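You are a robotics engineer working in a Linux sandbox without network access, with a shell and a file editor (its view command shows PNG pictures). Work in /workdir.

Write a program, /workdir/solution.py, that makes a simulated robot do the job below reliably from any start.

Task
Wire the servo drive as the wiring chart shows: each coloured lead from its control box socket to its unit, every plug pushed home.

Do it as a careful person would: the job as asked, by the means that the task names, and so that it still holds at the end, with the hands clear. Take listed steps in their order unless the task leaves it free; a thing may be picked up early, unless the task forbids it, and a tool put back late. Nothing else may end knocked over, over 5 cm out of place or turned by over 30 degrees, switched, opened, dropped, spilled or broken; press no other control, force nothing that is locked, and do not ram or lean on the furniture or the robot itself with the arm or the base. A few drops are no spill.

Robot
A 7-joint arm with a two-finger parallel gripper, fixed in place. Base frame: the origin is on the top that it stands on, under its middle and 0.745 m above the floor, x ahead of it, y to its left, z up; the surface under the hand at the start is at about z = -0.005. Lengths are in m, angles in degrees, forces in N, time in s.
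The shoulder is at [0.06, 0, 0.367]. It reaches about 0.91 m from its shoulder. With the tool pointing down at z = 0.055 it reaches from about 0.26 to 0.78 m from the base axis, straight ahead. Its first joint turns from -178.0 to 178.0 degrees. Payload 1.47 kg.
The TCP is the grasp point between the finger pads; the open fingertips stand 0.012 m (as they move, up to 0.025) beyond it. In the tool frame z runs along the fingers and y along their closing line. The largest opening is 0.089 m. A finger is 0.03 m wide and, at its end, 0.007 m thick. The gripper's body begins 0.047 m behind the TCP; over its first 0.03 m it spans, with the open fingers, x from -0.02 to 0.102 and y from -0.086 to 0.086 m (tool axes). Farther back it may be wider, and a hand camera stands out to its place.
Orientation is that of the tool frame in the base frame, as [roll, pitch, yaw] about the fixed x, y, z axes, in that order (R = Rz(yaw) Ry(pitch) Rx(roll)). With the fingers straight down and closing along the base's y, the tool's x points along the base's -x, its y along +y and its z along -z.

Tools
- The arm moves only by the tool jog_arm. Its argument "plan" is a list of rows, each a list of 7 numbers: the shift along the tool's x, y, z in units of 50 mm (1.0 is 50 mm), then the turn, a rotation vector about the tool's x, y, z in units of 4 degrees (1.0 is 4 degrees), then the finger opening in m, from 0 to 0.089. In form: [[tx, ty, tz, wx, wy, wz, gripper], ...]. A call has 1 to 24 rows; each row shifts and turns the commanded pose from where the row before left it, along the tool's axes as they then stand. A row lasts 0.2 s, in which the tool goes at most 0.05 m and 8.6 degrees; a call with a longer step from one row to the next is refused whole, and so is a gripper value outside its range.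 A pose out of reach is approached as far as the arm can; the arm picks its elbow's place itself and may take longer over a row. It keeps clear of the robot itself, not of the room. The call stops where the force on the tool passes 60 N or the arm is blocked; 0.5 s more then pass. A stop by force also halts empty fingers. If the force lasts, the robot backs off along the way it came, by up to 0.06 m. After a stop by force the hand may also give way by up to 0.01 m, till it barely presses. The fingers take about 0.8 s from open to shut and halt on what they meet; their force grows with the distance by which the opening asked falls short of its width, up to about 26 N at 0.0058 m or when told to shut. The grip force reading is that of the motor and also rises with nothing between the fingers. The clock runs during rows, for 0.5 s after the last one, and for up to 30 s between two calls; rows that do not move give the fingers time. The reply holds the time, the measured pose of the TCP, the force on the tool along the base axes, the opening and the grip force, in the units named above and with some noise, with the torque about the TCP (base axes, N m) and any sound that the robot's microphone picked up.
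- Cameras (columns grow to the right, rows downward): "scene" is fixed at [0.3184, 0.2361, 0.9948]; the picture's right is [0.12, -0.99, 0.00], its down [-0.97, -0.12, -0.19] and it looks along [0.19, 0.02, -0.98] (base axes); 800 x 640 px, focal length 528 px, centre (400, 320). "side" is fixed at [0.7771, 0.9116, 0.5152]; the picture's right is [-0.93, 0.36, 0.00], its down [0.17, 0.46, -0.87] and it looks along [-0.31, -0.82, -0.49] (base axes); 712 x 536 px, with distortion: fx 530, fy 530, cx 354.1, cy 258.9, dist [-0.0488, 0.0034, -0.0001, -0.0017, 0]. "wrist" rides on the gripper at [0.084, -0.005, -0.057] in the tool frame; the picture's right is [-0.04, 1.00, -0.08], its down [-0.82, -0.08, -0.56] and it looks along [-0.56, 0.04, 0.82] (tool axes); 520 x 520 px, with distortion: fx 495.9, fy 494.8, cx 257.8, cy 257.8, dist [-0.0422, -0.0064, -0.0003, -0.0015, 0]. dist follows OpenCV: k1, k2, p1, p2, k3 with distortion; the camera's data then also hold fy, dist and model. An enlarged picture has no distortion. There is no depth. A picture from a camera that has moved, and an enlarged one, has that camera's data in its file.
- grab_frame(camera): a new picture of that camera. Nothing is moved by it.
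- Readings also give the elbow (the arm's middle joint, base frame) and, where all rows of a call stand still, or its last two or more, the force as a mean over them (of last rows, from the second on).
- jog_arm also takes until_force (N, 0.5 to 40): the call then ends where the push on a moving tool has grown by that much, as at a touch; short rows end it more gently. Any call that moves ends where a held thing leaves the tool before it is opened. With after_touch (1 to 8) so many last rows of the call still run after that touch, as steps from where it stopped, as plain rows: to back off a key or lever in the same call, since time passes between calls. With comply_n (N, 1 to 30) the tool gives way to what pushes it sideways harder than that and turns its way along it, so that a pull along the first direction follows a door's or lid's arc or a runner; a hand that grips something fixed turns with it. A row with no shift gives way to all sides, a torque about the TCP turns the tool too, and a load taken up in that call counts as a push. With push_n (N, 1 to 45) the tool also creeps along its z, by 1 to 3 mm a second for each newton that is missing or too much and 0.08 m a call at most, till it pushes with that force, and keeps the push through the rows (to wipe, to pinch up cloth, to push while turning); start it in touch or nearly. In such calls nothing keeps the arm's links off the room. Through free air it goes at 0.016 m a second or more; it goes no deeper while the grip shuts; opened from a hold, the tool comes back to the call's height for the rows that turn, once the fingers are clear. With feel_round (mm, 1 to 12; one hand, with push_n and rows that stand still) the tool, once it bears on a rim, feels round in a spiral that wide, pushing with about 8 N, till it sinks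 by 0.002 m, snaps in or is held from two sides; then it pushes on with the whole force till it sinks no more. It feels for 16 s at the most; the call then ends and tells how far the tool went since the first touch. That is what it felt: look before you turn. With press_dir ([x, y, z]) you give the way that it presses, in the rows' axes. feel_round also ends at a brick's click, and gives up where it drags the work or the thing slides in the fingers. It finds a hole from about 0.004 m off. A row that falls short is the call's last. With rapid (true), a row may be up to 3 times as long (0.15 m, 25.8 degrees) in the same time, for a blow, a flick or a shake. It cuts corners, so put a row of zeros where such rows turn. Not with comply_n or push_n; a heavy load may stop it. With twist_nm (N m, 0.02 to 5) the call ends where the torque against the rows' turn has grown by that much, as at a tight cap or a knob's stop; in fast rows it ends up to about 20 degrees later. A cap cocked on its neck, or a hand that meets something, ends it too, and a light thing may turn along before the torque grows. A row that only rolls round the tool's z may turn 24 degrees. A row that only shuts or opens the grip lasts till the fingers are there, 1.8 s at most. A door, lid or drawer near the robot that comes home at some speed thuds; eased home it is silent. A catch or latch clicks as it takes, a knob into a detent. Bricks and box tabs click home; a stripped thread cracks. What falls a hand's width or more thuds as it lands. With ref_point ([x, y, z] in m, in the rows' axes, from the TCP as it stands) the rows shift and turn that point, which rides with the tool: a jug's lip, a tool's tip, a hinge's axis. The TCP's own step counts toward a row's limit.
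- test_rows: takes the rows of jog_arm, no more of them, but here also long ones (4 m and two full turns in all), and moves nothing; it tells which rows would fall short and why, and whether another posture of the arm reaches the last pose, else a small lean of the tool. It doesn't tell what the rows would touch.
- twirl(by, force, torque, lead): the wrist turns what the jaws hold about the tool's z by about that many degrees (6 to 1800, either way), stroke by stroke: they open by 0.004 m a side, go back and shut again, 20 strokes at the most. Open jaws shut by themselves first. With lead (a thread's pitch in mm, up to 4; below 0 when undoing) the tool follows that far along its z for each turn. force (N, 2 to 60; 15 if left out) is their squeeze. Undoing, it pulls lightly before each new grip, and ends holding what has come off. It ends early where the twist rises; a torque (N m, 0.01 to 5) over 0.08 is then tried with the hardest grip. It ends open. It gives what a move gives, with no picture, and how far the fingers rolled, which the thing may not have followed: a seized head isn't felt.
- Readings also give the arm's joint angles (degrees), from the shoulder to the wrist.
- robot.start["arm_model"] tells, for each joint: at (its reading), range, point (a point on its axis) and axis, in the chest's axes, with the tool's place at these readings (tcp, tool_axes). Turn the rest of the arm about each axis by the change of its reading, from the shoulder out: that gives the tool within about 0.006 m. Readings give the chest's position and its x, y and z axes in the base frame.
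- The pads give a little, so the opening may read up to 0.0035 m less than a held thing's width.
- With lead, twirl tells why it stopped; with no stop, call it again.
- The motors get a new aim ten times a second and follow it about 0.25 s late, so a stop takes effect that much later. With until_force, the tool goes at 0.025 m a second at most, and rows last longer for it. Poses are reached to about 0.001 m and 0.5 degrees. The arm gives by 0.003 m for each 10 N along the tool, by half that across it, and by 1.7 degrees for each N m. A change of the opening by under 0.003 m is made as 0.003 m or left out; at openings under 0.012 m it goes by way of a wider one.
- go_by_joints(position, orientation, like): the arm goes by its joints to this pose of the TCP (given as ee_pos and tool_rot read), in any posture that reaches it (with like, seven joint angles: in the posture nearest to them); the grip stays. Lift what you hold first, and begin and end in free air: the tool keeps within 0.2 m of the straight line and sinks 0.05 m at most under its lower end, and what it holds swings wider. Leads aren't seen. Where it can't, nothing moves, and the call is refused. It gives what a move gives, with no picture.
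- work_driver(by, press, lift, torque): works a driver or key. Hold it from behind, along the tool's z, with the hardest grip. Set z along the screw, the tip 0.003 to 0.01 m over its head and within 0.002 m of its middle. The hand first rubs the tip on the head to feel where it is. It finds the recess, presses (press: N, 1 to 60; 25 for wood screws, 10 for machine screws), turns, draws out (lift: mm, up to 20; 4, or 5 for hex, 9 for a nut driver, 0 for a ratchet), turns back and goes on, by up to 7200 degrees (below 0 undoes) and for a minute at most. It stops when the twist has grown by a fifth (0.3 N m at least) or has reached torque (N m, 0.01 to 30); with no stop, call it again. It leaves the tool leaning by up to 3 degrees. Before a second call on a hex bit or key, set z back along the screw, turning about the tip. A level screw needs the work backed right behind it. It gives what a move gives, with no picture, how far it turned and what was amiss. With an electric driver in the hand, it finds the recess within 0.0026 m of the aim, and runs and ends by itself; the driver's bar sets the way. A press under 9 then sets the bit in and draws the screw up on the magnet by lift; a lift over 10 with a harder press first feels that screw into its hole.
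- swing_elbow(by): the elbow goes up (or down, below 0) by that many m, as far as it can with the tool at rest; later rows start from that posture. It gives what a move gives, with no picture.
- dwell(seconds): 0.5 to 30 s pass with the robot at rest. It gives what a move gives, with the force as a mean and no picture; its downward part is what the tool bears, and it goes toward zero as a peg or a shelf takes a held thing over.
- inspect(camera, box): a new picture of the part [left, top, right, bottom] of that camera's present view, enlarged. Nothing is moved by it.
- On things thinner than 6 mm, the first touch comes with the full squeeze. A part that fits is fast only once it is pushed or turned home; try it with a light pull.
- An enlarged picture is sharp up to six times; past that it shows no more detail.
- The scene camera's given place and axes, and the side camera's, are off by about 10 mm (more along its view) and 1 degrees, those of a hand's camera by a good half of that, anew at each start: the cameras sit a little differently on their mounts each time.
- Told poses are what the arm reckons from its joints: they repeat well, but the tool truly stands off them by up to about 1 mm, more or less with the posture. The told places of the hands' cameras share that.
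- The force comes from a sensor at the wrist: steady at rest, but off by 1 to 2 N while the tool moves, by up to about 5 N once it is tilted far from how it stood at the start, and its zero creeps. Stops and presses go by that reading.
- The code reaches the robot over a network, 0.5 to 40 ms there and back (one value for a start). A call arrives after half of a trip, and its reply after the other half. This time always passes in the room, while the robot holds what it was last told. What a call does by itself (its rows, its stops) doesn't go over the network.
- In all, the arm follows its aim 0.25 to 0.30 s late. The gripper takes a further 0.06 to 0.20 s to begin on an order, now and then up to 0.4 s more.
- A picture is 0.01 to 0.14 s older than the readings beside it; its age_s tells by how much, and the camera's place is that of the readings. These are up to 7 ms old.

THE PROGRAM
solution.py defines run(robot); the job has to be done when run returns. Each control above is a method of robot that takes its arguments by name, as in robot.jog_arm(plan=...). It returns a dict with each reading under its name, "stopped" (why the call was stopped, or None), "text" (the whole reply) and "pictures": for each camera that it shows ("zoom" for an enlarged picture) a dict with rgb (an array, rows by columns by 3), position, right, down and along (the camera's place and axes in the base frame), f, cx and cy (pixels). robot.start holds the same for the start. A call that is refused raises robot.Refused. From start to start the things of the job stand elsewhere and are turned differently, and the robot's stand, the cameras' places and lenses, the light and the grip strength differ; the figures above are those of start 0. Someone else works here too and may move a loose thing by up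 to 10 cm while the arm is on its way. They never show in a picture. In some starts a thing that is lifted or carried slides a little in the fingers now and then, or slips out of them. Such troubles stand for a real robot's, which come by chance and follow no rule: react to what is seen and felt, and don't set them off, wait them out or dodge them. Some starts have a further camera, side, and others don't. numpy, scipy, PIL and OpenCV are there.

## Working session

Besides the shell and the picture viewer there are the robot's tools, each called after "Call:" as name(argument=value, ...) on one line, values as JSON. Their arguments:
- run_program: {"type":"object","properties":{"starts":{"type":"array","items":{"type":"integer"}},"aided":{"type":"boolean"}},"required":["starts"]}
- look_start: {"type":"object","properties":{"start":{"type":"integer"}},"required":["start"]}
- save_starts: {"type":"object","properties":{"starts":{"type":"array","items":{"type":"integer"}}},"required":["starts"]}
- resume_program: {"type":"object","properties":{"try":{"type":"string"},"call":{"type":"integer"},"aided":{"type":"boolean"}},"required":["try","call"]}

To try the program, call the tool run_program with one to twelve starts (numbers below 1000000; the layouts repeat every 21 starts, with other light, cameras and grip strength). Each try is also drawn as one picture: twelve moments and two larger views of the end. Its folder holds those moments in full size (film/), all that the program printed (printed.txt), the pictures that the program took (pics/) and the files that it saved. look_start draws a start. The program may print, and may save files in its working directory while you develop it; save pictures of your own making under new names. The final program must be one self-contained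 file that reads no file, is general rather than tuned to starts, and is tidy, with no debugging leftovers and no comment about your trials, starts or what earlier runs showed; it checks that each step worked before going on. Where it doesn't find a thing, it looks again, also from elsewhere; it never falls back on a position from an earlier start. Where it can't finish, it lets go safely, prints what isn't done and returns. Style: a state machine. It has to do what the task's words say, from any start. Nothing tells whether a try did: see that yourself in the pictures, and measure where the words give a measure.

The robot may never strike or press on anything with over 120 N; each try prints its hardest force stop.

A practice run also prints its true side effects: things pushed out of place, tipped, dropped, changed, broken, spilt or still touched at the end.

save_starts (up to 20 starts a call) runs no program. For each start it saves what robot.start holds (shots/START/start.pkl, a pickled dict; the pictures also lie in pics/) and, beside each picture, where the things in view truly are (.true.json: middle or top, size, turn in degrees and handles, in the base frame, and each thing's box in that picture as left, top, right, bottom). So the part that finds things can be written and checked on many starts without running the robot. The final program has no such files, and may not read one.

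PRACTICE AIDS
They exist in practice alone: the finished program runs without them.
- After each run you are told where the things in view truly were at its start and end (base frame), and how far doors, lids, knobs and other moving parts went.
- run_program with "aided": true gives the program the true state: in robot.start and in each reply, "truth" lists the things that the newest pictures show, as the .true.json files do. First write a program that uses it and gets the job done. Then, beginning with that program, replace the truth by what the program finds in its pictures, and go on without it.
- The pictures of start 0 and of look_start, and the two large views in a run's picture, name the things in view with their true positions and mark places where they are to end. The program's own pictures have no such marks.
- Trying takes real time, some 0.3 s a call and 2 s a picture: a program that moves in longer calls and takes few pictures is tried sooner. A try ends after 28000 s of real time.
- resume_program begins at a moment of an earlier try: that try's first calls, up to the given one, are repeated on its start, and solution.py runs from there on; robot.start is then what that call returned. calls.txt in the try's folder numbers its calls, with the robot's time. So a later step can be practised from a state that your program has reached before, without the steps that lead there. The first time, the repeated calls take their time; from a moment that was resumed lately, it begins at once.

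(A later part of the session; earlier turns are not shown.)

```bash
cd /workdir && cat src/c_row.py src/d_room.py
```

```text
# --------------------------------------------------------------------------------------- the units and sockets

def find_control_box(view, middle, size, step, headings):
    """Matches the top of the control box, with its display and keys. Gives the score and the frame of the row:
    on the table, at the middle of the box's front, heading into the box."""
    places = grid(middle, toward(0), toward(90), size, size, step)
    image = np.log(view.sample(places).mean(2) + 10.0)
    shown = view.shows(places)
    patch = grid(np.zeros(3), toward(0), toward(90), 0.19, 0.19, step)
    best = (-1.0, None)
    for heading in headings:
        right, ahead, _ = np.moveaxis(Frame(np.zeros(3), heading).local(patch), -1, 0)
        top = (abs(right) < 0.086) & (abs(ahead) < 0.033)
        display = (abs(right + 0.026) < 0.031) & (abs(ahead + 0.007) < 0.014)
        keys = (abs(ahead - 0.024) < 0.006) & (abs(right % 0.042 - 0.021) < 0.013)
        light = ~(display | keys)
        weight = top / top.sum()
        pattern = (light - light[top].mean()) / light[top].std() * weight
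        variance = np.maximum(correlate(image ** 2, weight) - correlate(image, weight) ** 2, 0)
        score = correlate(image, pattern) / np.sqrt(variance + 0.02) * shown
        if score.max() > best[0]:
            front = places[peak(score)] - UNIT_DEPTH / 2 * toward(heading) - BOX_HEIGHT * UP
            best = (float(score.max()), Frame(front, float(heading)))
    return best


def hole_scores(view, places, step):
    """How well each place of a front face is ringed, all round, by the edge of a dark hole."""
    image = cv2.GaussianBlur(np.log(view.sample(places).mean(2) + 12.0).astype(np.float32), (0, 0), 0.0003 / step)
    down, across = np.gradient(image, step * 1000)
    best = np.zeros_like(image)
    for radius in np.array([0.92, 1.0, 1.08]) * SOCKET_RADIUS / step:
        edges = []
        for angle in np.arange(0, 360, 11.25):
            x, y, _ = toward(angle)
            shift = np.array([[1, 0, -x * radius], [0, 1, -y * radius]])
            edges.append(cv2.warpAffine((x * across + y * down).astype(np.float32), shift, image.shape[::-1]))
        best = np.maximum(best, np.mean(edges, 0) - 0.8 * np.std(edges, 0))
    return best * view.shows(places, 14)


def find_holes(view, row, middle, width, height, count):
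    """The places of the best few holes on a part of the front faces, from left to right."""
    step = 0.0004
    places = grid(middle, row.axes[0], -UP, width, height, step)
    score = hole_scores(view, places, step)
    found = []
    while len(found) < count and score.max() > 0.015:
        r, c = peak(score)
        near = np.s_[max(r - 3, 0):r + 4, max(c - 3, 0):c + 4]
        weight = np.maximum(score[near] - 0.5 * score[r, c], 0)
        found.append((places[near] * weight[..., None]).sum((0, 1)) / weight.sum())
        score[:, max(c - 70, 0):c + 70] = 0
    return sorted(found, key=lambda place: row.local(place)[0])


def adjust(sightings, row, sockets, camera_error):
    """Fits the line of sockets and the hand camera's error to sightings (socket, picture, pixel).
    Gives the row, the sockets, the error and each sighting's miss in pixels."""
    numbers = sorted(sockets)

    def model(x):
        frame = Frame(row.world(x[6:9]), row.heading + np.degrees(x[9]))
        offsets = x[10:].reshape(-1, 3)
        return frame, {n: frame.world(offset + SOCKET_HEIGHT * UP) for n, offset in zip(numbers, offsets)}

    def misses(x):
        places = model(x)[1]
        return np.array([View(picture, x[:6]).project(places[n]) - pixel for n, picture, pixel in sightings])

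    def residuals(x):
        offsets = x[10:].reshape(-1, 3)
        return np.r_[misses(x).ravel() / 1.0, x[:3] / 0.005, x[3:6] / 0.01, x[6:9] / 0.03,
                     offsets[:, 1:].ravel() / 0.0005, offsets[:4, 0].sum() / 0.0005,
                     (np.diff(offsets[:4, 0]) - SOCKET_PITCH) / 0.003]

    start = np.r_[camera_error, np.zeros(4), np.ravel([[row.local(sockets[n])[0], 0, 0] for n in numbers])]
    x = least_squares(residuals, start, loss="soft_l1", f_scale=2.0, x_scale=0.001).x
    return *model(x), x[:6], norm(misses(x))


# ----------------------------------------------------------------------------------------------- room to move

def finger_boxes(opening):
    """The fingers as boxes (low and high corner) in the tool's axes."""
    tip, inner = TIP - 0.0125 * (opening / WIDE) ** 3, opening / 2
    parts = [(0.015, 0.007, -0.025, tip), (0.011, 0.012, -0.025, tip - 0.004), (0.014, 0.02, -0.047, tip - 0.036),
             (0.008, 0.042, -0.085, tip - 0.055)]
    return [((-x, side * inner, top), (x, side * (inner + thick), end))
            for x, thick, top, end in parts for side in (-1, 1)]


def hand_points(opening):
    """Points that fill the fingers, the gripper's body, its camera and the wrist, in the tool's axes."""
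    body = [((-0.02, -0.05, -0.08), (0.02, 0.05, -0.047)), ((-0.03, -0.05, -0.1), (0.03, 0.05, -0.08)),
            ((-0.04, -0.05, -0.29), (0.04, 0.05, -0.1)), ((-0.056, -0.02, -0.125), (-0.03, 0.02, -0.082)),
            ((0.075, -0.02, -0.085), (0.112, 0.02, -0.047))]
    return np.array([point for low, high in finger_boxes(opening) + body for point in
                     product(*(np.linspace(a, b, int(abs(b - a) / 0.025) + 2) for a, b in zip(low, high)))])


class Room:
    """What the hand has to keep clear of, as boxes: (frame, low corner, high corner)."""

    def __init__(self, row, unit_places):
        base = Frame(np.zeros(3), 90.0)
        self.table = row.origin[2]
        self.bodies = [(row, (-0.093, 0, 0), (0.093, UNIT_DEPTH, BOX_HEIGHT + 0.004))]
        self.bodies += [(row, (u - 0.042, 0, 0), (u + 0.042, UNIT_DEPTH, 0.076)) for u in unit_places]
        self.fittings = [(row, (u - half, 0.005, 0.07), (u + half, UNIT_DEPTH, top))
                         for u in unit_places for half, top in ((0.047, 0.135), (0.02, 0.17))]
        self.stand = [(base, (-0.145, -0.13, -0.02), (0.14, 0.225, 0.102)), (base, (-0.04, -0.1, 0), (0.16, 0.1, 0.45))]
        self.chart = [(row, (-0.45, 0.09, 0), (0.45, 0.5, 0.42)), (row, (-2, 0.2, 0), (2, 1, 2))]
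        self.plugs = {}

    @property
    def boxes(self):
        return self.bodies + self.fittings + self.stand + self.chart + list(self.plugs.values())

    def distance(self, points, boxes=None):
        gaps = []
        for frame, low, high in boxes or self.boxes:
            local = frame.local(points)
            gaps.append(norm(np.maximum(np.maximum(low - local, local - high), 0)))
        return np.min(gaps, 0)

    def clearance(self, poses, opening):
        hand = hand_points(opening)
        points = np.array([pose.world(hand) for pose in poses])
        over_table = points[:, hand[:, 2] < -0.02, 2].min() - self.table
        return min(self.distance(points).min(), over_table)


def solids(boxes, margin=0.0):
    return [frame.world(corners(np.array(low) - margin, np.array(high) + margin)) for frame, low, high in boxes]
```

```bash
cd /workdir && cat src/e_leads.py src/f_chart.py
```

```text
# --------------------------------------------------------------------------------------------------- the leads

def colour_masks(view):
    """For each lead colour, the mask of its pixels. The grey that fills most of the picture gives the white balance."""
    rgb = cv2.GaussianBlur(view.rgb.astype(np.float32), (0, 0), 0.6)
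    value = rgb.max(2)
    grey = rgb[(value >= np.percentile(value, 35)) & (np.ptp(rgb, axis=2) < 0.3 * value)]
    if len(grey) > 100:
        rgb *= np.float32(150) / np.median(grey, 0)
    hue, saturation, value = cv2.split(cv2.cvtColor(rgb, cv2.COLOR_RGB2HSV))
    vivid = (saturation > 0.42) & (saturation * value > 14)
    bands = {"red": (355, 24), "yellow": (47, 22), "green": (132, 42), "blue": (220, 30)}
    return {colour: vivid & (abs(wrap(hue - middle)) < half) for colour, (middle, half) in bands.items()}


def disc(radius):
    size = 2 * max(1, int(round(radius))) + 1
    return cv2.getStructuringElement(cv2.MORPH_ELLIPSE, (size, size))


def morph(mask, operation, radius):
    return cv2.morphologyEx(mask.astype(np.uint8), operation, disc(radius)) > 0


def prism(radius, back, front):
    """An eight-sided bar along the second axis, with a flat side down."""
    ring = np.array([toward(22.5 + 45 * i) for i in range(8)]) * radius / np.cos(np.pi / 8)
    return np.array([[x, end, z] for end in (back, front) for x, z, _ in ring])


@dataclass(frozen=True)
class Plug:
    """A loose plug. Its frame is at the middle of its body and heads along its pin."""
    colour: str
    frame: Frame
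    length: float
    miss: float

    @property
    def tail(self):
        return self.frame.world([0, -self.length / 2 - BOOT, 0])

    def outline(self):
        """Points round it on the table."""
        half = self.length / 2
        sides = [(side * PLUG_RADIUS, along, 0) for side in (-1, 0, 1) for along in np.linspace(-half, half, 6)]
        ends = [(side * 0.004, along, 0) for side in (-1, 1) for along in (half + PIN, half + PIN / 2, -half - BOOT)]
        return self.frame.world(sides + ends)


def fit_outline(view, mask, hidden, model, spread):
    """Fits a convex body, model(x) giving its corners, to the patch of the mask at model(0). The spread tells how
    far each x may stray. Gives x and the outline's mean miss in m, or None."""
    x = np.zeros(len(spread))
    scale = view.focal[0] / norm(model(x).mean(0) - view.eye)
    thick = morph(mask, cv2.MORPH_OPEN, 0.0032 * scale)
    thick = morph(thick, cv2.MORPH_DILATE, 0.0012 * scale) & mask
    unsure = morph(np.pad(hidden[1:-1, 1:-1], 1, constant_values=True), cv2.MORPH_DILATE, 2)
    directions = np.array([toward(angle)[:2] for angle in range(0, 360, 10)])
    for margin in (0.005, 0.002):
        pixels = np.argwhere(thick & morph(view.covered([model(x)]), cv2.MORPH_DILATE, margin * scale))[:, ::-1]
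        if len(pixels) < (0.008 * scale) ** 2:
            return None
        extremes = pixels[np.argmax(pixels @ directions.T, 0)]
        sure = ~unsure[extremes[:, 1], extremes[:, 0]]
        if sure.sum() < 8:
            return None
        seen = (extremes * directions).sum(1) + 0.3

        def misses(x):
            return ((view.project(model(x)) @ directions.T).max(0) - seen)[sure] / scale

        x = least_squares(lambda x: np.r_[misses(x) / 0.0008, x / spread], x, loss="soft_l1", x_scale=spread).x
    return x, float(np.abs(misses(x)).mean() + 0.001 * (1 - sure.mean()))


def plug_guesses(body, dark, known, step):
    """Row, column and turn of the plugs in a plan view: a coloured bar with a black boot and a cable behind it."""
    def patch(half_width, back, front):
        return np.array(list(product(np.linspace(-half_width, half_width, 5), np.linspace(back, front, 7))))

    sides = np.array(list(product((-0.012, 0.012), np.linspace(-0.013, 0.013, 7))))
    parts = [(patch(0.0065, -0.013, 0.013), np.where(known, body, 0.5), 1.0), (sides, body, -0.4),
             (patch(0.006, 0.019, 0.025), body, -0.3), (patch(0.002, -0.023, -0.017), dark & known, 0.4),
             (patch(0.001, -0.034, -0.026), body, 0.2)]
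    seeds = np.argwhere(ndimage.distance_transform_edt(body) * step > 0.0052)
    guesses = []
    while len(seeds) > 3 and len(guesses) < 2:
        scores = np.zeros((45, len(seeds)))
        for i, (points, image, weight) in product(range(45), parts):
            offsets = (points @ Frame(np.zeros(3), 90 + 8 * i).axes[:2, :2])[:, ::-1] / step
            cells = np.clip((seeds[:, None] + offsets).round().astype(int), 0, np.array(body.shape) - 1)
            scores[i] += weight * image[cells[..., 0], cells[..., 1]].mean(1)
        i, k = peak(scores)
        if scores[i, k] < 0.95:
            break
        guesses.append((*seeds[k], 8 * i))
        seeds = seeds[norm(seeds - seeds[k]) * step > 0.014]
    return guesses


class Table:
    """The loose plugs and the cables, as one or more pictures show them."""
    STEP = 0.001

    def __init__(self, views, row, room, middle, width, depth):
        self.plugs = []
        places = grid(np.r_[middle[:2], room.table + CABLE_RADIUS], *row.axes[:2], width, depth, self.STEP)
        nearest = np.full(places.shape[:2], np.inf)
        self.masks = {colour: np.zeros(places.shape[:2], bool) for colour in COLOURS}
        for view, hand in views:
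            hidden = hand | view.covered(solids(room.bodies + list(room.plugs.values()), 0.003))
            masks = {colour: mask & ~hidden for colour, mask in colour_masks(view).items()}
            known = view.shows(places) & (row.local(places)[..., 1] < 0.075) & ~self.plan(view, places, hidden)
            plugs = self.find_plugs(view, masks, hidden, places + (PLUG_RADIUS - CABLE_RADIUS) * UP, known, row)
            self.plugs += plugs
            bodies = view.covered([plug.frame.world(prism(0.01, -0.018, 0.018)) for plug in plugs])
            off_centre = np.where(known, norm(view.project(places) - view.centre), np.inf)
            better = off_centre < nearest
            nearest[better] = off_centre[better]
            for colour in COLOURS:
                self.masks[colour][better] = self.plan(view, places, masks[colour] & ~bodies)[better]
        found, self.plugs = sorted(self.plugs, key=lambda plug: plug.miss), []
        for plug in found:
            if all(norm(plug.frame.origin - other.frame.origin) > 0.012 for other in self.plugs):
                self.plugs.append(plug)
        self.cables = {}
        for colour, mask in self.masks.items():
            labels = ndimage.label(mask, np.ones((3, 3)))[0]
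            mask &= np.bincount(labels.ravel())[labels] > 30
            self.cables[colour] = places[::2, ::2][mask[::2, ::2]]

    @staticmethod
    def plan(view, places, mask):
        return view.sample(places, mask.astype(np.float32)) > 0.5

    def find_plugs(self, view, masks, hidden, places, known, row):
        value = view.sample(places).max(2)
        dark = value < 0.45 * np.median(value[known]) if known.any() else known
        plugs = []
        for colour, mask in masks.items():
            body = self.plan(view, places, mask) & known
            for r, c, turn in plug_guesses(body, dark & ~body, known, self.STEP):
                def frame(x):
                    return Frame(places[r, c] + [x[0], x[1], 0], row.heading + wrap(turn + x[2]))

                def model(x):
                    return frame(x).world(prism(PLUG_RADIUS + x[3], -(BODY + x[4]) / 2, (BODY + x[4]) / 2))

                fit = fit_outline(view, mask, hidden, model, np.array([0.01, 0.01, 15, 0.0005, 0.0015]))
                if fit and fit[1] < 0.0018:
                    plugs.append(Plug(colour, frame(fit[0]), BODY + fit[0][4], fit[1]))
        return plugs

    def loose(self, colour):
        return [plug for plug in self.plugs if plug.colour == colour][:2]

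    def lies_on(self, upper, lower):
        """Whether one cable breaks the line of another."""
        return (morph(self.masks[lower], cv2.MORPH_CLOSE, 0.012 / self.STEP) & self.masks[upper]).sum() > 3


# --------------------------------------------------------------------------------------------------- the chart

def lettering(image, dark, shortest, tallest):
    """The line of letters in a grey image, whose heights lie between two numbers of pixels, scaled to a standard
    size; the product of two such patterns tells how alike they are. None where there are no letters."""
    image = cv2.GaussianBlur(image.astype(np.float32), (0, 0), 0.8)
    ink = cv2.morphologyEx(image, cv2.MORPH_BLACKHAT if dark else cv2.MORPH_TOPHAT, disc(shortest / 2))
    labels = ndimage.label(ink > 0.55 * np.percentile(ink, 98), np.ones((3, 3)))[0]
    letters = [n + 1 for n, (rows, columns) in enumerate(ndimage.find_objects(labels))
               if shortest <= rows.stop - rows.start <= tallest and columns.stop - columns.start > 2]
    if not letters:
        return None
    box = ndimage.find_objects(np.isin(labels, letters).astype(int))[0]
    pattern = cv2.GaussianBlur(cv2.resize(ink[box], (72, 18), interpolation=cv2.INTER_AREA), (0, 0), 1.0).ravel()
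    return (pattern - pattern.mean()) / max(norm(pattern - pattern.mean()), 1e-6)


def socket_label(view, row, socket, on_control_box):
    """The letter or name over a socket."""
    step = 0.0003
    places = grid(socket + 0.02 * UP, row.axes[0], -UP, 0.028 if on_control_box else 0.076, 0.022, step)
    if not view.shows(places).all():
        return None
    return lettering(view.sample(places).mean(2), on_control_box, 0.006 / step, 0.016 / step)


def chart_bars(view, places):
    """The chart's coloured bars from top to bottom, each as its colour and the places of its two ends."""
    step = norm(places[0, 1] - places[0, 0])
    bars = []
    for colour, mask in colour_masks(view).items():
        labels = ndimage.label(Table.plan(view, places, mask) & view.shows(places))[0]
        for n, (rows, columns) in enumerate(ndimage.find_objects(labels)):
            length = columns.stop - columns.start
            if not 0.08 < length * step < 0.28 or rows.stop - rows.start > 0.45 * length:
                continue
            cells = np.argwhere(labels == n + 1)
            along = (cells[:, 1] - columns.start) / length
            left, middle, right = (cells[abs(along - at) < 0.07] for at in (0.07, 0.5, 0.93))
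            if min(len(left), len(right)) > 1.5 * len(middle):
                bars.append((colour, np.array([places[tuple(end.T)].mean(0) for end in (left, right)])))
    return sorted(bars, key=lambda bar: -bar[1][:, 2].mean())


def chart_map(view, bars):
    """Takes chart coordinates to pixels: a bar runs from 0 to 1, and the lines are numbered from the top."""
    ends = np.array([[end, line] for line in range(len(bars)) for end in (0.07, 0.93)])
    matrix = cv2.findHomography(ends, view.project(np.concatenate([bar[1] for bar in bars])))[0]
    return lambda points: cv2.perspectiveTransform(np.asarray(points, np.float32), matrix)


def chart_lines(view, bars):
    """For each line of the chart, the letter to the left of its bar and the name to the right."""
    pixels = chart_map(view, bars)
    grey = view.rgb.mean(2).astype(np.float32)

    def read(line, left, right):
        cells = np.stack(np.meshgrid(np.arange(left, right, 0.004), line + np.linspace(-0.5, 0.5, 80)), -1)
        return lettering(cv2.remap(grey, pixels(cells), None, cv2.INTER_LINEAR), True, 17, 50)

    return [read(line, -0.3, -0.04) for line in range(4)], [read(line, 1.02, 1.7) for line in range(4)]


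def pair_up(printed, labels):
    """For each printed pattern, the index of the label that it names; None where that is not clear."""
    if any(pattern is None for pattern in printed) or not all(labels):
        return None
    alike = np.array([[max(pattern @ sample for sample in samples) for samples in labels] for pattern in printed])
    lines, choice = linear_sum_assignment(-alike)
    return choice if np.sort(alike[lines, choice])[1] > 0.6 else None
```

```bash
cd /workdir && cat src/dev.py /tmp/main.py tools/load.py tools/montage.py /tmp/t.py
```

```text
# ---- development only
import pickle, time
np.set_printoptions(precision=4, suppress=True, linewidth=200)
class Spy:
    def __init__(s, robot):
        s._r = robot; s.start = robot.start; s.Refused = robot.Refused; s.n = 0; s.log = []; s.f = open('trace.txt', 'w')
    def note(s, *a):
        print(*a, file=s.f, flush=True)
    def __getattr__(s, name):
        def call(**kw):
            r = getattr(s._r, name)(**kw); s.n += 1
            skip = ('t:', 'ee_pos', 'tool_rot', 'contact_force', 'torque:', 'grip_width', 'gripper_force', 'joint', 'elbow', 'chest', 'taken')
            extra = [l[:150] for l in r['text'].split('\n') if not l.startswith(skip)]
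            opts = {k: (len(v) if k == 'plan' else v) for k, v in kw.items() if k != 'press_dir'}
            s.note(' ', s.n, name, opts, *([r['t'], r['ee_pos'], r['tool_rot'], 'F', r['contact_force'], 'g', r['grip_width'], 'q', [round(q) for q in r['joint angles']]] if 'ee_pos' in r else []), extra)
            s.log.append(dict(n=s.n, name=name, kw=kw, reply={k: v for k, v in r.items() if k != 'pictures'}, pics={c: {k: v for k, v in p.items() if k != 'rgb'} for c, p in r['pictures'].items()}))
            if r['pictures'] and 'truth' in r: s.truth = r['truth']
            return r
        return call
    def close(s):
        pickle.dump(s.log, open('log.pkl', 'wb'))
def run(robot):
    robot=Spy(robot)
    try: survey(robot)
    finally: robot.close()
def survey(robot):
    t0=time.time()
    arm=Arm(robot)
    v=View(robot.start['pictures']['scene'])
    mid=v.eye+v.axes[2]*(0.083-v.eye[2])/v.axes[2][2]
    s,row=find_control_box(v,mid,1.2,0.004,range(0,360,4))
    az=arm.azimuth(row.origin); row=Frame(row.origin,az+(row.heading-az)%360)
    robot.note('scene',s,row)
    l=row.local(arm.aim.at)
    if l[1]>-0.03: arm.go(arm.aim.shifted((-0.03-l[1])*row.axes[1]))
    hub=row.world([0,-0.15,0.3])
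    arm.go(Pose(hub,arm.azimuth(hub)+180-np.clip(arm.wrist_turn(arm.aim),-165,165)))
    room=lambda:Room(row,[-.28,-.17,.17,.28])
    def travel(p):
        for z in (None,0.16,0.24,0.3):
            way=[p] if z is None else [replace(q,at=np.r_[q.at[:2],max(q.at[2],z)]) for q in (arm.aim,p)]+[p]
            if room().clearance(arm.steps(way,0.03,10)[0],arm.opening)>0.015: return arm.go(*way,settle=2)
        raise Trouble('no way')
    def view_pose(target,dist,yaw,lean,roll):
        for extra in sorted(range(-50,51,5),key=abs):
            p=arm.looking_at(target,dist,Pose(target,row.heading+yaw,lean,roll+extra))
            if abs(p.roll)<=50 and arm.reaches(p,0.025) and min(norm((p.world([0,0,z])-arm.shoulder)[:2]) for z in (0,-.25))>0.27 and abs(arm.wrist_turn(p))<175 and room().clearance([p],WIDE)>0.025 and p.at[2]>0.08: return p
        robot.note('no pose',target,yaw,lean,roll)
    def see(*a):
        p=view_pose(*a)
        if p is None: return None
        travel(p); return arm.look()
    top=row.world([0,.035,BOX_HEIGHT])
    v=see(top,0.33,0,0,0)
    s,row=find_control_box(v,top,0.36,0.0015,row.heading+np.arange(-6,6.1,1))
    robot.note('wrist',s,row)
    sockets={};sight=[]
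    def add(v,nums,holes):
        for n,h in zip(nums,holes):
            sockets.setdefault(n,h); sight.append((n,v.picture,v.project(h)))
    for yaw,lean,roll in [(0,25,0),(30,15,-30),(30,10,30),(-25,15,30),(-25,10,-30)]:
        c=row.world([0,0,SOCKET_HEIGHT]);v=see(c,0.26,yaw,lean,roll)
        if v is None: continue
        h=find_holes(v,row,c,0.165,0.04 if not sockets else 0.03,4)
        robot.note([row.local(x).round(4).tolist() for x in h])
        if len(h)==4: add(v,range(4),h)
        row,sockets,arm.camera_error,miss=adjust(sight,row,sockets,arm.camera_error)
    robot.note('cal',arm.camera_error,miss.round(1))
    for side,nums in ((-1,(4,5)),(1,(6,7))):
        near=np.sign(row.local(arm.shoulder)[0])
        for yaw,lean in ((-near*25,22),(-near*15,5)) if side==near else ((0,25),(near*25,25)):
            c=row.world([side*.225,0,SOCKET_HEIGHT]);v=see(c,0.26,yaw,lean,0)
            if v is None: continue
            h=find_holes(v,row,c,0.19,0.016,2)
            robot.note([row.local(x).round(4).tolist() for x in h])
            if len(h)==2: add(v,nums,h)
    row,sockets,arm.camera_error,miss=adjust(sight,row,sockets,arm.camera_error)
    robot.note('cal',arm.camera_error,miss.round(1),row,row.local(list(sockets.values())))
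    out=dict(row=(row.origin,row.heading),sockets=sockets,err=arm.camera_error,sight=[(n,{k:x for k,x in p.items() if k!='rgb'},px) for n,p,px in sight],views=[])
    def keep(tag,v):
        if v: out['views'].append((tag,v.picture,robot.truth))
    arm.go(Pose(hub,row.heading))
    keep('chart',see(row.world([0,0.16,0.28]),0.5,0,52,0))
    for u in (-.28,0,.28):
        keep('table',see(row.world([u,-0.15,0]),0.46,0,-8,0))
    plugs={tuple(t['centre']):t for _,_,T in out['views'] for t in T if 'plug' in t['name']}
    for t in list(plugs.values()):
        c=np.array(t['centre']);hd=row.heading+wrap(t['yaw']+90-row.heading)
        p=view_pose(c,0.2,hd-row.heading,0,0)
        if p and row.local(p.at)[1]<-0.04 and abs(hd-row.heading)<50:
            travel(p);keep('plug',arm.look())
    pickle.dump(out,open('survey.pkl','wb'))
    print('miss',miss.max().round(1),'err',arm.camera_error*1000,'h',row.origin[2]+SOCKET_HEIGHT-np.median([t['foot_top_z'][0] for t in plugs.values()]),'time',round(time.time()-t0))
import sys,glob,pickle,json
sys.path.insert(0,'/workdir/tools')
for f in sorted(glob.glob('/workdir/src/[a-z]_*.py')): exec(compile(open(f).read(),f,'exec'))
from montage import montage
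np.set_printoptions(precision=4,suppress=True,linewidth=200)
def loadpic(path):
    d=json.load(open(path[:-4]+'.json')); d['rgb']=cv2.imread(path)[:,:,::-1].copy(); return d
import sys, cv2, numpy as np
def montage(files, out, cols, scale=1.0, labels=None):
    ims=[]
    for i,f in enumerate(files):
        im=cv2.imread(f) if isinstance(f,str) else f.copy()
        if scale!=1: im=cv2.resize(im,None,fx=scale,fy=scale,interpolation=cv2.INTER_AREA if scale<1 else cv2.INTER_CUBIC)
        if labels: cv2.putText(im,str(labels[i]),(5,20),0,0.6,(0,0,255),2)
        ims.append(im)
    h=max(i.shape[0] for i in ims); w=max(i.shape[1] for i in ims)
    rows=(len(ims)+cols-1)//cols
    M=np.zeros((rows*h,cols*w,3),np.uint8)
    for k,im in enumerate(ims):
        if im.ndim==2: im=cv2.cvtColor(im,cv2.COLOR_GRAY2BGR)
        M[k//cols*h:k//cols*h+im.shape[0],k%cols*w:k%cols*w+im.shape[1]]=im
    cv2.imwrite(out,M)
if __name__=='__main__':
    montage(sys.argv[4:],sys.argv[1],int(sys.argv[2]),float(sys.argv[3]),[f.split('/')[-1][:-4] if 'runs' in f else f.split('/')[1] for f in sys.argv[4:]])
exec(open('tools/load.py').read())
import time
E=[];ims=[]
for d in sorted(glob.glob('runs/01[01]*/survey.pkl')):
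    o=pickle.load(open(d,'rb'));row=Frame(*o['row']);S=o['sockets']
    T={tuple(t['centre']):t for _,_,TT in o['views'] for t in TT if 'plug' in t['name']}
    z=np.median([t['foot_top_z'][0] for t in T.values()]);row=Frame(np.r_[row.origin[:2],z],row.heading)
    room=Room(row,[row.local(S[n])[0] for n in range(4,8)])
    V=lambda tag:[View(p,o['err']) for t,p,_ in o['views'] if t==tag]
    none=np.zeros((520,520),bool);t0=time.time()
    tb=Table([(v,none) for v in V('table')],row,room,row.world([0,-.18,0]),1.04,.52);dt=time.time()-t0
    def err(p):
        t=min(T.values(),key=lambda t:norm(np.array(t['centre'])-p.frame.origin))
        return np.r_[p.frame.local(t['centre'])[:2]*1000,wrap(t['yaw']+90-p.frame.heading),p.miss*1000,p.length*1000,t['size'][2]*1000]
    e=np.array([err(p) for p in tb.plugs])
    L={c:round(len(tb.cables[c])*4/1000,2) for c in COLOURS}
    print(d.split('/')[1],len(tb.plugs),abs(e[:,:4]).max(0).round(1),[(a,b) for a in COLOURS for b in COLOURS if a!=b and tb.lies_on(a,b)],round(dt,1))
    im=np.full(tb.masks['red'].shape+(3,),255,np.uint8)
    for c,k in zip(COLOURS,[(0,0,255),(0,180,230),(0,160,0),(255,0,0)]):
        im[tb.masks[c]]=k
        for p in tb.loose(c):
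            for q in row.local(p.outline()): cv2.circle(im,(int(520+q[0]*1000),int(440+q[1]*1000)),2,k,-1)
    ims.append(im[::-1])
    ee=[]
    for v in V('plug'):
        c=v.eye+.2*v.axes[2];tb=Table([(v,none)],row,room,c,.24,.24)
        ee.append(err(min(tb.plugs,key=lambda p:norm(p.frame.origin-c))))
    print('    close',np.mean(ee,0).round(1),np.std(ee,0).round(1))
    v=V('chart')[0];pl=grid(row.world([0,.16,.28]),row.axes[0],-UP,.8,.4,.001);bars=chart_bars(v,pl)
    fs=sorted(glob.glob(d[:-10]+'pics/*wrist.png'))[2:11]
    lab=[[x for f in fs if (x:=socket_label(View(loadpic(f),o['err']),row,S[n],n<4)) is not None] for n in range(8)]
    le,wo=chart_lines(v,bars)
    al=lambda P,L:np.array([[max(p@s for s in ss) for ss in L] for p in P])
    print('   ',[b[0] for b in bars],pair_up(le,lab[:4]),pair_up(wo,lab[4:]),np.sort(al(le,lab[:4]),1)[:,2:].T.round(2).tolist(),np.sort(al(wo,lab[4:]),1)[:,2:].T.astype(float).round(2).tolist()) if 0 else print('   ',''.join(b[0][0] for b in bars),pair_up(le,lab[:4]),pair_up(wo,lab[4:]),['%.2f/%.2f'%(np.sort(a,1)[:,3].min(),np.sort(a,1)[:,2].max()) for a in (al(le,lab[:4]),al(wo,lab[4:]))])
montage(ims,'view/a.png',3,0.55)
```

View /workdir/start0/pics/000_scene.png

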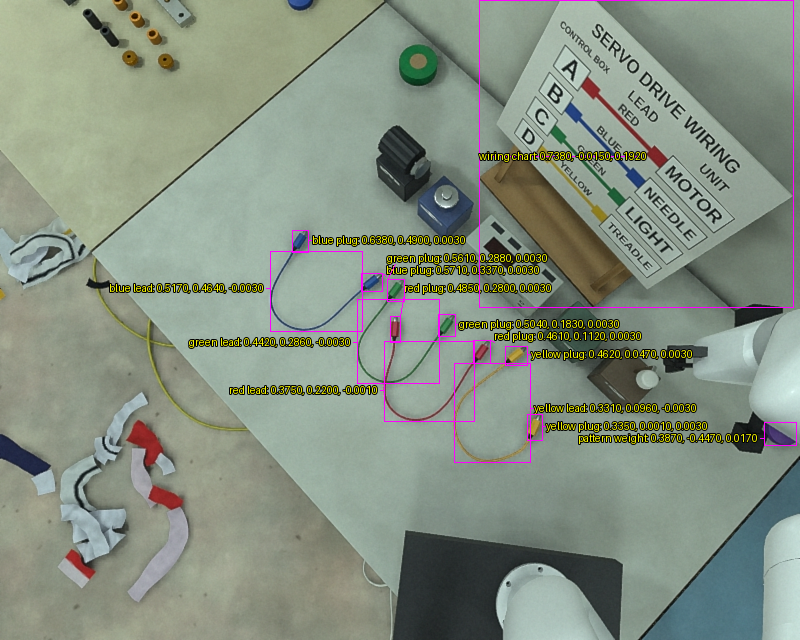

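View /workdir/start0/pics/000_side.png

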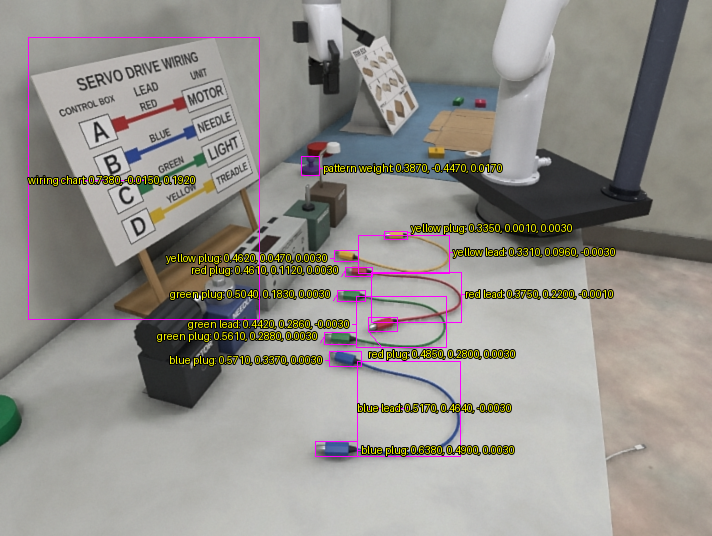

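```bash
cd /workdir && python /tmp/t.py; ls runs/011_start10 runs/011_start10/pics; cat shots/0/pics/*scene.true.json | head -c 3000
```

```text
010_start0 8 [1.8 1.9 1.5 0.3] [] 2.1
    close [ 0.3  1.2  0.1  0.2 25.1 49. ] [0.5 0.4 0.4 0.  0.5 0. ]
    rbgy [0 1 2 3] [0 1 3 2] ['0.99/0.74', '0.95/0.16']
011_start1 8 [1.9 3.7 1.1 0.5] [] 2.2
    close [-0.4 -1.1 -0.8  0.3 26.5 51. ] [0.3 0.3 0.6 0.1 0.3 0. ]
    rbgy [0 1 2 3] [0 1 3 2] ['0.99/0.75', '0.16/0.20']
011_start10 8 [2.2 1.7 2.6 0.6] [] 1.8
    close [ 0.1 -0.3 -0.3  0.1 28.  52. ] [0.6 0.4 0.3 0.  0.7 0. ]
    rbgy [0 1 2 3] [0 1 3 2] ['0.98/0.74', '0.16/0.22']
011_start13 8 [3.2 1.2 1.5 0.2] [('blue', 'green')] 2.0
    close [-0.3  0.6 -0.7  0.1 25.6 51. ] [0.3 0.4 0.4 0.  0.4 0. ]
    rbgy [0 1 2 3] [0 1 3 2] ['0.98/0.76', '0.89/0.19']
011_start15 8 [4.  2.6 3.  0.5] [('yellow', 'red'), ('blue', 'green')] 1.9
    close [-0.3  0.6  0.3  0.2 25.8 49. ] [0.4 1.6 0.5 0.1 3.3 0. ]
    rbgy [0 1 2 3] [0 1 3 2] ['0.98/0.72', '0.93/0.18']
011_start18 8 [1.6 1.7 2.4 0.4] [] 2.0
    close [ 0.4  0.3 -0.5  0.2 26.1 50. ] [0.4 0.4 0.7 0.1 0.4 0. ]
    rbgy [0 1 2 3] [0 1 3 2] ['0.98/0.72', '0.93/0.18']
011_start20 8 [1.9 3.5 7.9 0.6] [] 2.0
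    close [ 0.3 -0.6 -1.9  0.3 29.  52. ] [0.5 1.7 3.7 0.1 2.4 0. ]
    rbgy [0 1 2 3] [0 1 3 2] ['0.99/0.73', '0.90/0.20']
011_start3 8 [1.6 1.1 1.7 0.3] [('yellow', 'red')] 1.9
    close [ 0.8 -0.6  0.8  0.2 25.5 52. ] [0.3 0.4 0.7 0.  0.5 0. ]
    rbgy [0 1 2 3] [0 1 3 2] ['0.98/0.73', '0.01/0.16']
011_start33 8 [3.8 2.2 1.6 0.3] [] 2.2
    close [-0.1 -0.4 -0.2  0.2 26.6 51. ] [0.4 0.2 0.5 0.  0.3 0. ]
    rbgy [0 1 2 3] [0 1 3 2] ['0.98/0.75', '0.93/0.22']
011_start38 8 [1.6 2.7 1.8 0.5] [] 2.2
    close [-0.9  1.3  0.5  0.2 25.4 49. ] [0.2 0.3 0.4 0.  0.5 0. ]
    rbgy [0 1 2 3] [0 1 3 2] ['0.99/0.74', '0.79/0.18']
011_start8 7 [3.7 1.8 2.  0.4] [] 2.0
    close [ 0.4 -0.7  0.1  0.2 26.3 51. ] [0.5 0.4 0.2 0.1 0.2 0. ]
    rbgy [0 1 2 3] [0 1 3 2] ['0.98/0.75', '0.94/0.17']
runs/011_start10:
calls.txt
film
film.png
log.pkl
pics
printed.txt
solution.py
survey.pkl
trace.txt

runs/011_start10/pics:
000_scene.json
000_scene.png
000_side.json
000_side.png
000_wrist.json
000_wrist.png
007_wrist.json
007_wrist.png
010_wrist.json
010_wrist.png
012_wrist.json
012_wrist.png
015_wrist.json
015_wrist.png
017_wrist.json
017_wrist.png
020_wrist.json
020_wrist.png
022_wrist.json
022_wrist.png
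024_wrist.json
024_wrist.png
027_wrist.json
027_wrist.png
029_wrist.json
029_wrist.png
033_wrist.json
033_wrist.png
035_wrist.json
035_wrist.png
038_wrist.json
038_wrist.png
040_wrist.json
040_wrist.png
043_wrist.json
043_wrist.png
045_wrist.json
045_wrist.png
047_wrist.json
047_wrist.png
050_wrist.json
050_wrist.png
{"time_s": 0.0, "things": [{"name": "red lead", "centre": [0.375, 0.22, -0.001], "corners": [[0.441, 0.123, 0.003], [0.462, 0.278, 0.003], [0.341, 0.274, 0.0], [0.332, 0.188, -0.003]], "top_z": 0.003, "box": [384, 341, 474, 421]}, {"name": "red plug", "centre": [0.485, 0.28, 0.003], "size": [0.016, 0.016, 0.049], "yaw": -87.0, "tilt": 90, "foot_top_z": [-0.005, 0.011], "box": [390, 316, 400, 342]}, {"name": "red plug", "centre": [0.461, 0.112, 0.003], "size": [0.016, 0.016, 0.049], "yaw": -119.0, "tilt": 90, "foot_top_z": [-0.005, 0.011], "box": [473, 340, 490, 363]}, {"name": "blue lead", "centre": [0.517, 0.464, -0.003], "corners": [[0.554, 0.352, 0.003], [0.617, 0.499, 0.003], [0.504, 0.525, -0.003], [0.467, 0.438, -0.003]], "top_z": 0.003, "box": [270, 251, 362, 331]}, {"name": "blue plug", "centre": [0.638, 0.49, 0.003], "size": [0.016, 0.016, 0.049], "yaw": -113.0, "tilt": 90, "foot_top_z": [-0.005, 0.011], "box": [292, 230, 308, 252]}, {"name": "blue plug", "centre": [0.571, 0.337, 0.003], "size": [0.016, 0.016, 0.049], "yaw": -133.0, "tilt": 90, "foot_top_z": [-0.005, 0.011], "box": [361, 273, 382, 291]}, {"name": "green lead", "centre": [0.442, 0.286, -0.003], "corners": [[0.484, 0.194, 0.003], [0.541, 0.299, 0.003], [0.429, 0.343, -0.003], [0.384, 0.27, -0.003]], "top_z": 0.003, "box": [357, 299, 439, 383]}, {"name": "green plug", "centre": [0.561, 0.288, 0.003], "size": [0.016, 0.016, 0.049], "yaw": -119.0, "tilt": 90, "foot_top_z": [-0.005, 0.011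], "box": [387, 279, 404, 301]}, {"name": "green plug", "centre": [0.504, 0.183, 0.003], "size": [0.016, 0.016, 0.049], "yaw": -119.0, "tilt": 90, "foot_top_z": [-0.005, 0.011], "box": [438, 314, 455, 336]}, {"name": "yellow lead", "centre": [0.331, 0.096, -0.003], "corners": [[0.446, 0.063, 0.003], [0.363, 0.14, -0.003], [0.266, 0.107, -0.003], [0.3, 0.014, 0.0]], "top_z": 0.003, "box": [454, 363, 530, 462]}, {"name": "yellow plug", "centre": [0.462, 0.047, 0.003], "size": [0.016, 0.016, 0.049], "yaw": -135.0, "tilt": 90, "foot_top_z": [-0.005, 0.011], "box": [505, 346, 527, 365]}, {"name": "yellow plug", "centre": [0.335, 0.001, 0.003], "size": [0.016, 0.016, 0.049], "yaw": -109.0, "tilt": 90, "foot_top_z": [-0.005, 0.011], "box": [527, 414, 542, 440]}, {"name": "wiring chart", "centre": [0.738, -0.015, 0.192], "size": [0.399, 0.123, 0.393], "yaw": -135.0, "tilt": 0, "foot_top_z": [-0.005, 0.388], "box": [479, 0, 793, 307]}, {"name": "pattern weight", "centre": [0.387, -0.447, 0.017], "size": [0.057, 0.057, 0.045], "yaw": -69.0, "tilt": 0, "foot_top_z": [-0.005, 0.04], "box": [764, 422, 796, 445]}]}
```

View /workdir/view/a.png

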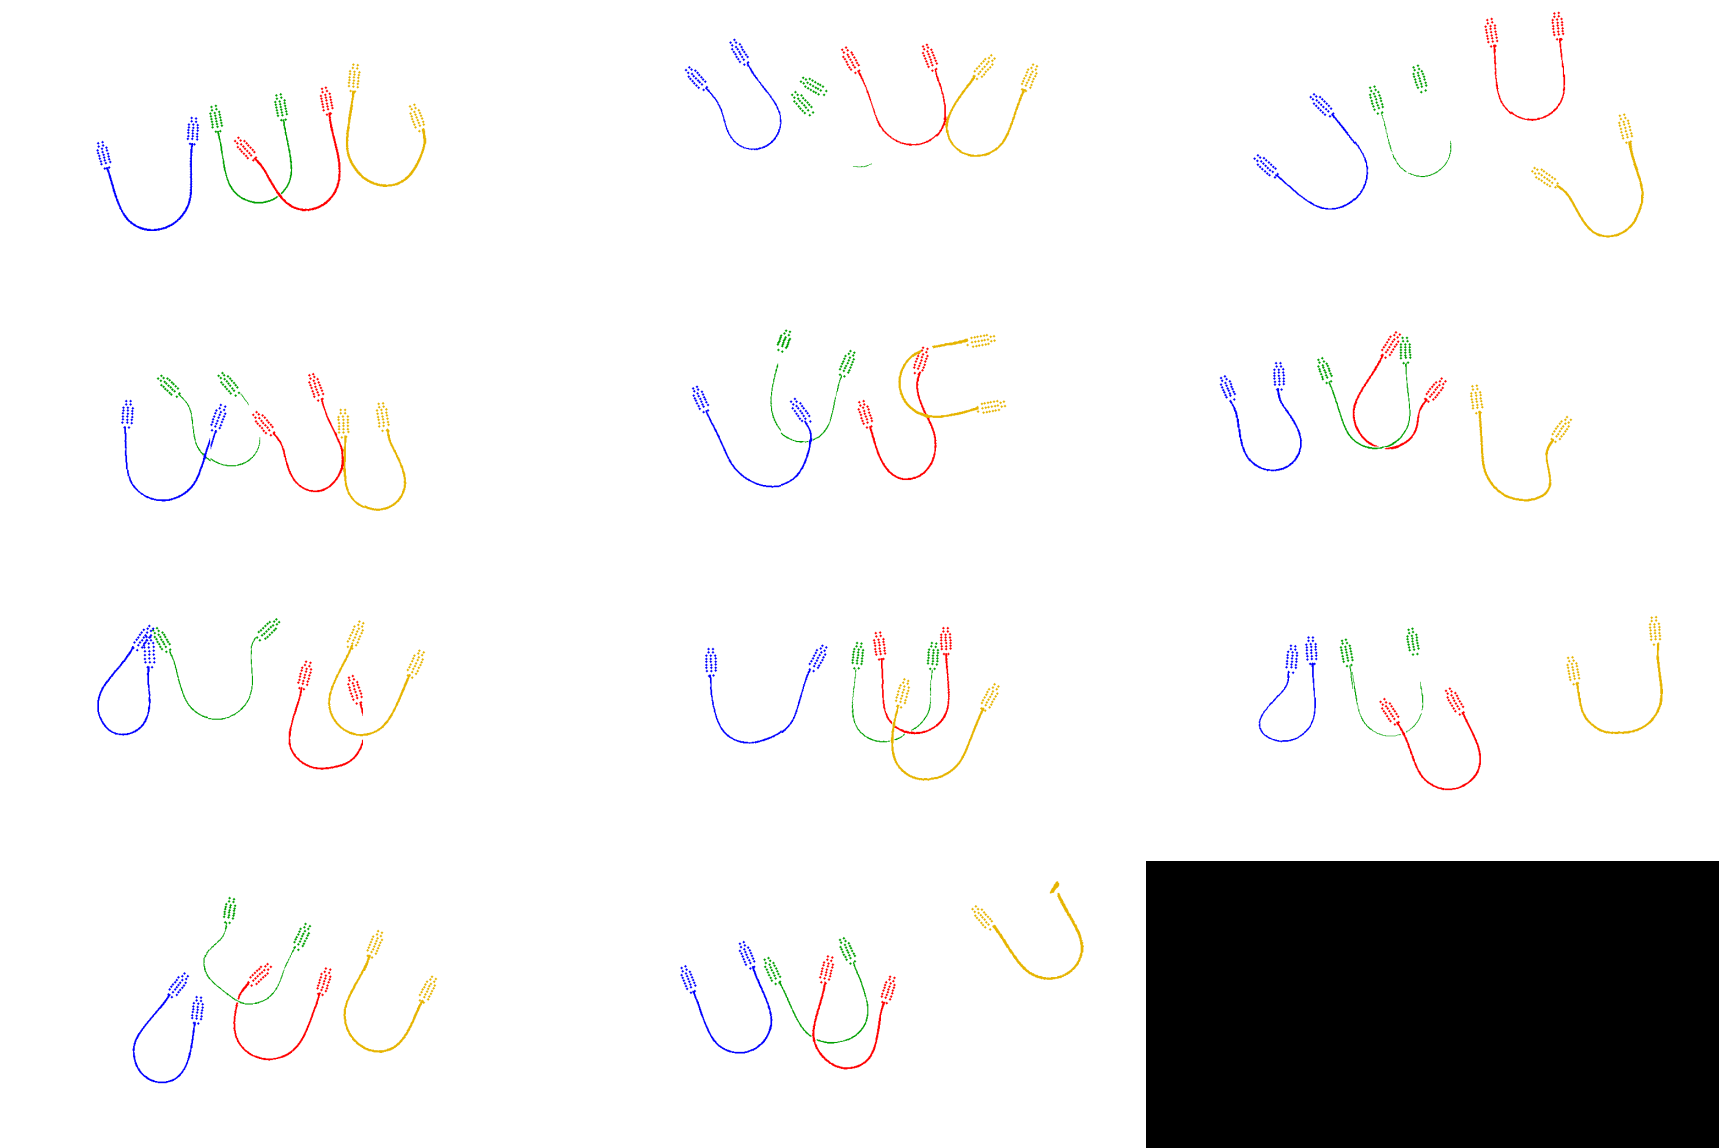

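```bash
cd /workdir && python -c "
import pickle,numpy as np
np.set_printoptions(precision=4,suppress=True)
s=pickle.load(open('shots/0/start.pkl','rb'))
for k,v in s.items():
    if k not in('pictures','truth'): print(k,v)
"; head -30 runs/011_start11/trace.txt | cut -c1-260
```

```text
stopped None
text t: 0.0
ee_pos: [0.4368, -0.1524, 0.2959]
tool_rot: [-179.8, -0.1, -179.6]
contact_force: [0.0, 0.0, 0.0]
torque: [0.0, 0.0, 0.0]
grip_width: 0.0889
gripper_force: 0.0
joint angles: [-49.2, -11.1, 26.2, 132.9, 5.6, 57.2, 153.1]
elbow: [0.071, 0.023, 0.664]
chest position: [0.0001, -0.0002, 0.3671]
chest axes: [[1.0, 0.0, 0.0], [0.0, 1.0, 0.0], [0.0, 0.0, 1.0]]
t 0.0
ee_pos [0.4368, -0.1524, 0.2959]
tool_rot [-179.8, -0.1, -179.6]
contact_force [0.0, 0.0, 0.0]
torque [0.0, 0.0, 0.0]
grip_width 0.0889
gripper_force 0.0
joint angles [-49.2, -11.1, 26.2, 132.9, 5.6, 57.2, 153.1]
elbow [0.071, 0.023, 0.664]
chest position [0.0001, -0.0002, 0.3671]
chest axes [[1.0, 0.0, 0.0], [0.0, 1.0, 0.0], [0.0, 0.0, 1.0]]
arm_model {'at': [-49.23, -11.09, 26.2, 132.93, 5.56, 57.17, 153.12], 'range': [[-175.0, 175.0], [-116.0, 118.0], [-175.0, 175.0], [-3.0, 181.0], [-175.0, 175.0], [-95.0, 178.0], [-175.0, 175.0]], 'point': [[0.06, 0.0, 0.0], [0.06, 0.0, 0.0], [0.0232, 0.0427, 0.2876], [0.0709, 0.0228, 0.2966], [0.3691, -0.1178, 0.1757], [0.3691, -0.1178, 0.1757], [0.437, -0.152, 0.0787]], 'axis': [[0.0, 0.0, 1.0], [0.7573, 0.653, 0.0], [-0.1256, 0.1456, 0.9813], [0.3966, 0.914, -0.0849], [0.7513, -0.3764, -0.5421], [0.4459, 0.8951, -0.0035], [-0.0016, -0.0032, -1.0]], 'slides': [False, False, False, False, False, False, False], 'tcp': [0.4368, -0.1525, -0.0711], 'tool_axes': [[-1.0, -0.0071, 0.0016], [-0.0071, 1.0, -0.0031], [-0.0016, -0.0032, -1.0]]}
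scene 0.808936595916748 Frame(origin=array([ 0.6238, -0.0157, -0.005 ]), heading=312.0)
  1 jog_arm {'plan': 5} 3.3 [0.523, 0.0963, 0.2946] [179.8, -0.1, -153.3] F [-0.1, -0.6, 0.4] g 0.089 q [-92, -52, 82, 115, 53, 81, 127] []
  2 jog_arm {'plan': 24} 8.7 [0.552, 0.0493, 0.302] [-180.0, 0.0, -10.8] F [-0.1, -0.2, 0.1] g 0.089 q [-104, -23, 102, 113, 25, 64, -2] []
  3 jog_arm {'plan': 24} 14.1 [0.5814, 0.0024, 0.3094] [-179.9, -0.1, 132.0] F [0.1, 0.5, -0.2] g 0.089 q [-134, -16, 130, 106, 14, 64, -141] []
  4 jog_arm {'plan': 2} 15.0 [0.5814, 0.0027, 0.3093] [-179.9, -0.1, 131.9] F [0.0, 0.1, -0.1] g 0.089 q [-134, -16, 130, 106, 14, 64, -141] ['mean force: [-0.04, 0.13, -0.04]']
  5 grab_frame {'camera': 'wrist'} []
wrist 0.8312636613845825 Frame(origin=array([ 0.6377, -0.0077, -0.005 ]), heading=311.0)
  6 jog_arm {'plan': 7} 17.1 [0.5556, 0.0641, 0.1691] [180.0, 25.0, 130.9] F [0.0, -0.3, 0.4] g 0.089 q [-111, -26, 125, 133, -5, 22, -108] ['mean force: [0.04, -0.16, 0.16]']
  7 grab_frame {'camera': 'wrist'} []
[[-0.0638, -0.0, 0.0406], [-0.0189, -0.0, 0.0405], [0.0258, 0.0, 0.0403], [0.0703, -0.0, 0.0402]]
  8 jog_arm {'plan': 10} 19.8 [0.5677, 0.0852, 0.1799] [-149.2, 13.0, 168.4] F [-0.2, -0.2, -0.1] g 0.089 q [-118, -34, 135, 113, -12, 49, -136] ['mean force: [-0.08, -0.19, 0.09]']
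  9 grab_frame {'camera': 'wrist'} []
[[-0.0643, -0.0, 0.0389], [-0.0214, -0.0, 0.039], [0.0213, 0.0, 0.039], [0.0638, -0.0, 0.0391]]
  10 jog_arm {'plan': 10} 22.2 [0.5434, -0.013, 0.1909] [170.9, 10.4, 158.5] F [0.4, -0.5, 0.1] g 0.089 q [-176, -8, 174, 136, 15, 24, -175] ['out of reach, approached as far as the arm can: row 8 (row 8: joint 1, 3, 7 at its end (1 is at the shoulder); short 
```

```bash
cd /workdir && ls runs/00[5-9]*/pics/*.png | tr '\n' ' '; python tools/montage.py view/a.png 4 0.7 $(ls runs/008_start0/pics/*wrist.png runs/007_start0/pics/*wrist.png runs/009_start1/pics/*wrist.png | grep -v 000_ | head -12)
```

```text
runs/005_start0/pics/000_scene.png runs/005_start0/pics/000_side.png runs/005_start0/pics/000_wrist.png runs/005_start0/pics/003_wrist.png runs/005_start0/pics/005_wrist.png runs/005_start0/pics/007_wrist.png runs/005_start0/pics/008_zoom.png runs/005_start0/pics/011_wrist.png runs/005_start0/pics/012_zoom.png runs/005_start0/pics/014_wrist.png runs/005_start0/pics/016_wrist.png runs/005_start0/pics/017_zoom.png runs/005_start0/pics/018_zoom.png runs/006_start0/pics/000_scene.png runs/006_start0/pics/000_side.png runs/006_start0/pics/000_wrist.png runs/006_start0/pics/014_wrist.png runs/006_start0/pics/016_wrist.png runs/006_start0/pics/018_wrist.png runs/006_start0/pics/020_wrist.png runs/006_start0/pics/022_wrist.png runs/006_start0/pics/023_zoom.png runs/006_start0/pics/026_wrist.png runs/006_start0/pics/043_wrist.png runs/006_start0/pics/044_zoom.png runs/007_start0/pics/049_wrist.png runs/007_start0/pics/050_zoom.png runs/008_start0/pics/030_wrist.png runs/008_start0/pics/041_wrist.png runs/008_start0/pics/042_zoom.png runs/009_start0/pics/000_scene.png runs/009_start0/pics/000_side.png runs/009_start0/pics/000_wrist.png runs/009_start0/pics/009_wrist.png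 runs/009_start0/pics/011_wrist.png runs/009_start0/pics/014_wrist.png runs/009_start1/pics/000_scene.png runs/009_start1/pics/000_side.png runs/009_start1/pics/000_wrist.png runs/009_start1/pics/004_wrist.png runs/009_start1/pics/006_wrist.png runs/009_start1/pics/008_wrist.png runs/009_start1/pics/011_wrist.png runs/009_start1/pics/013_wrist.png runs/009_start1/pics/016_wrist.png runs/009_start1/pics/018_wrist.png runs/009_start1/pics/021_wrist.png 
```

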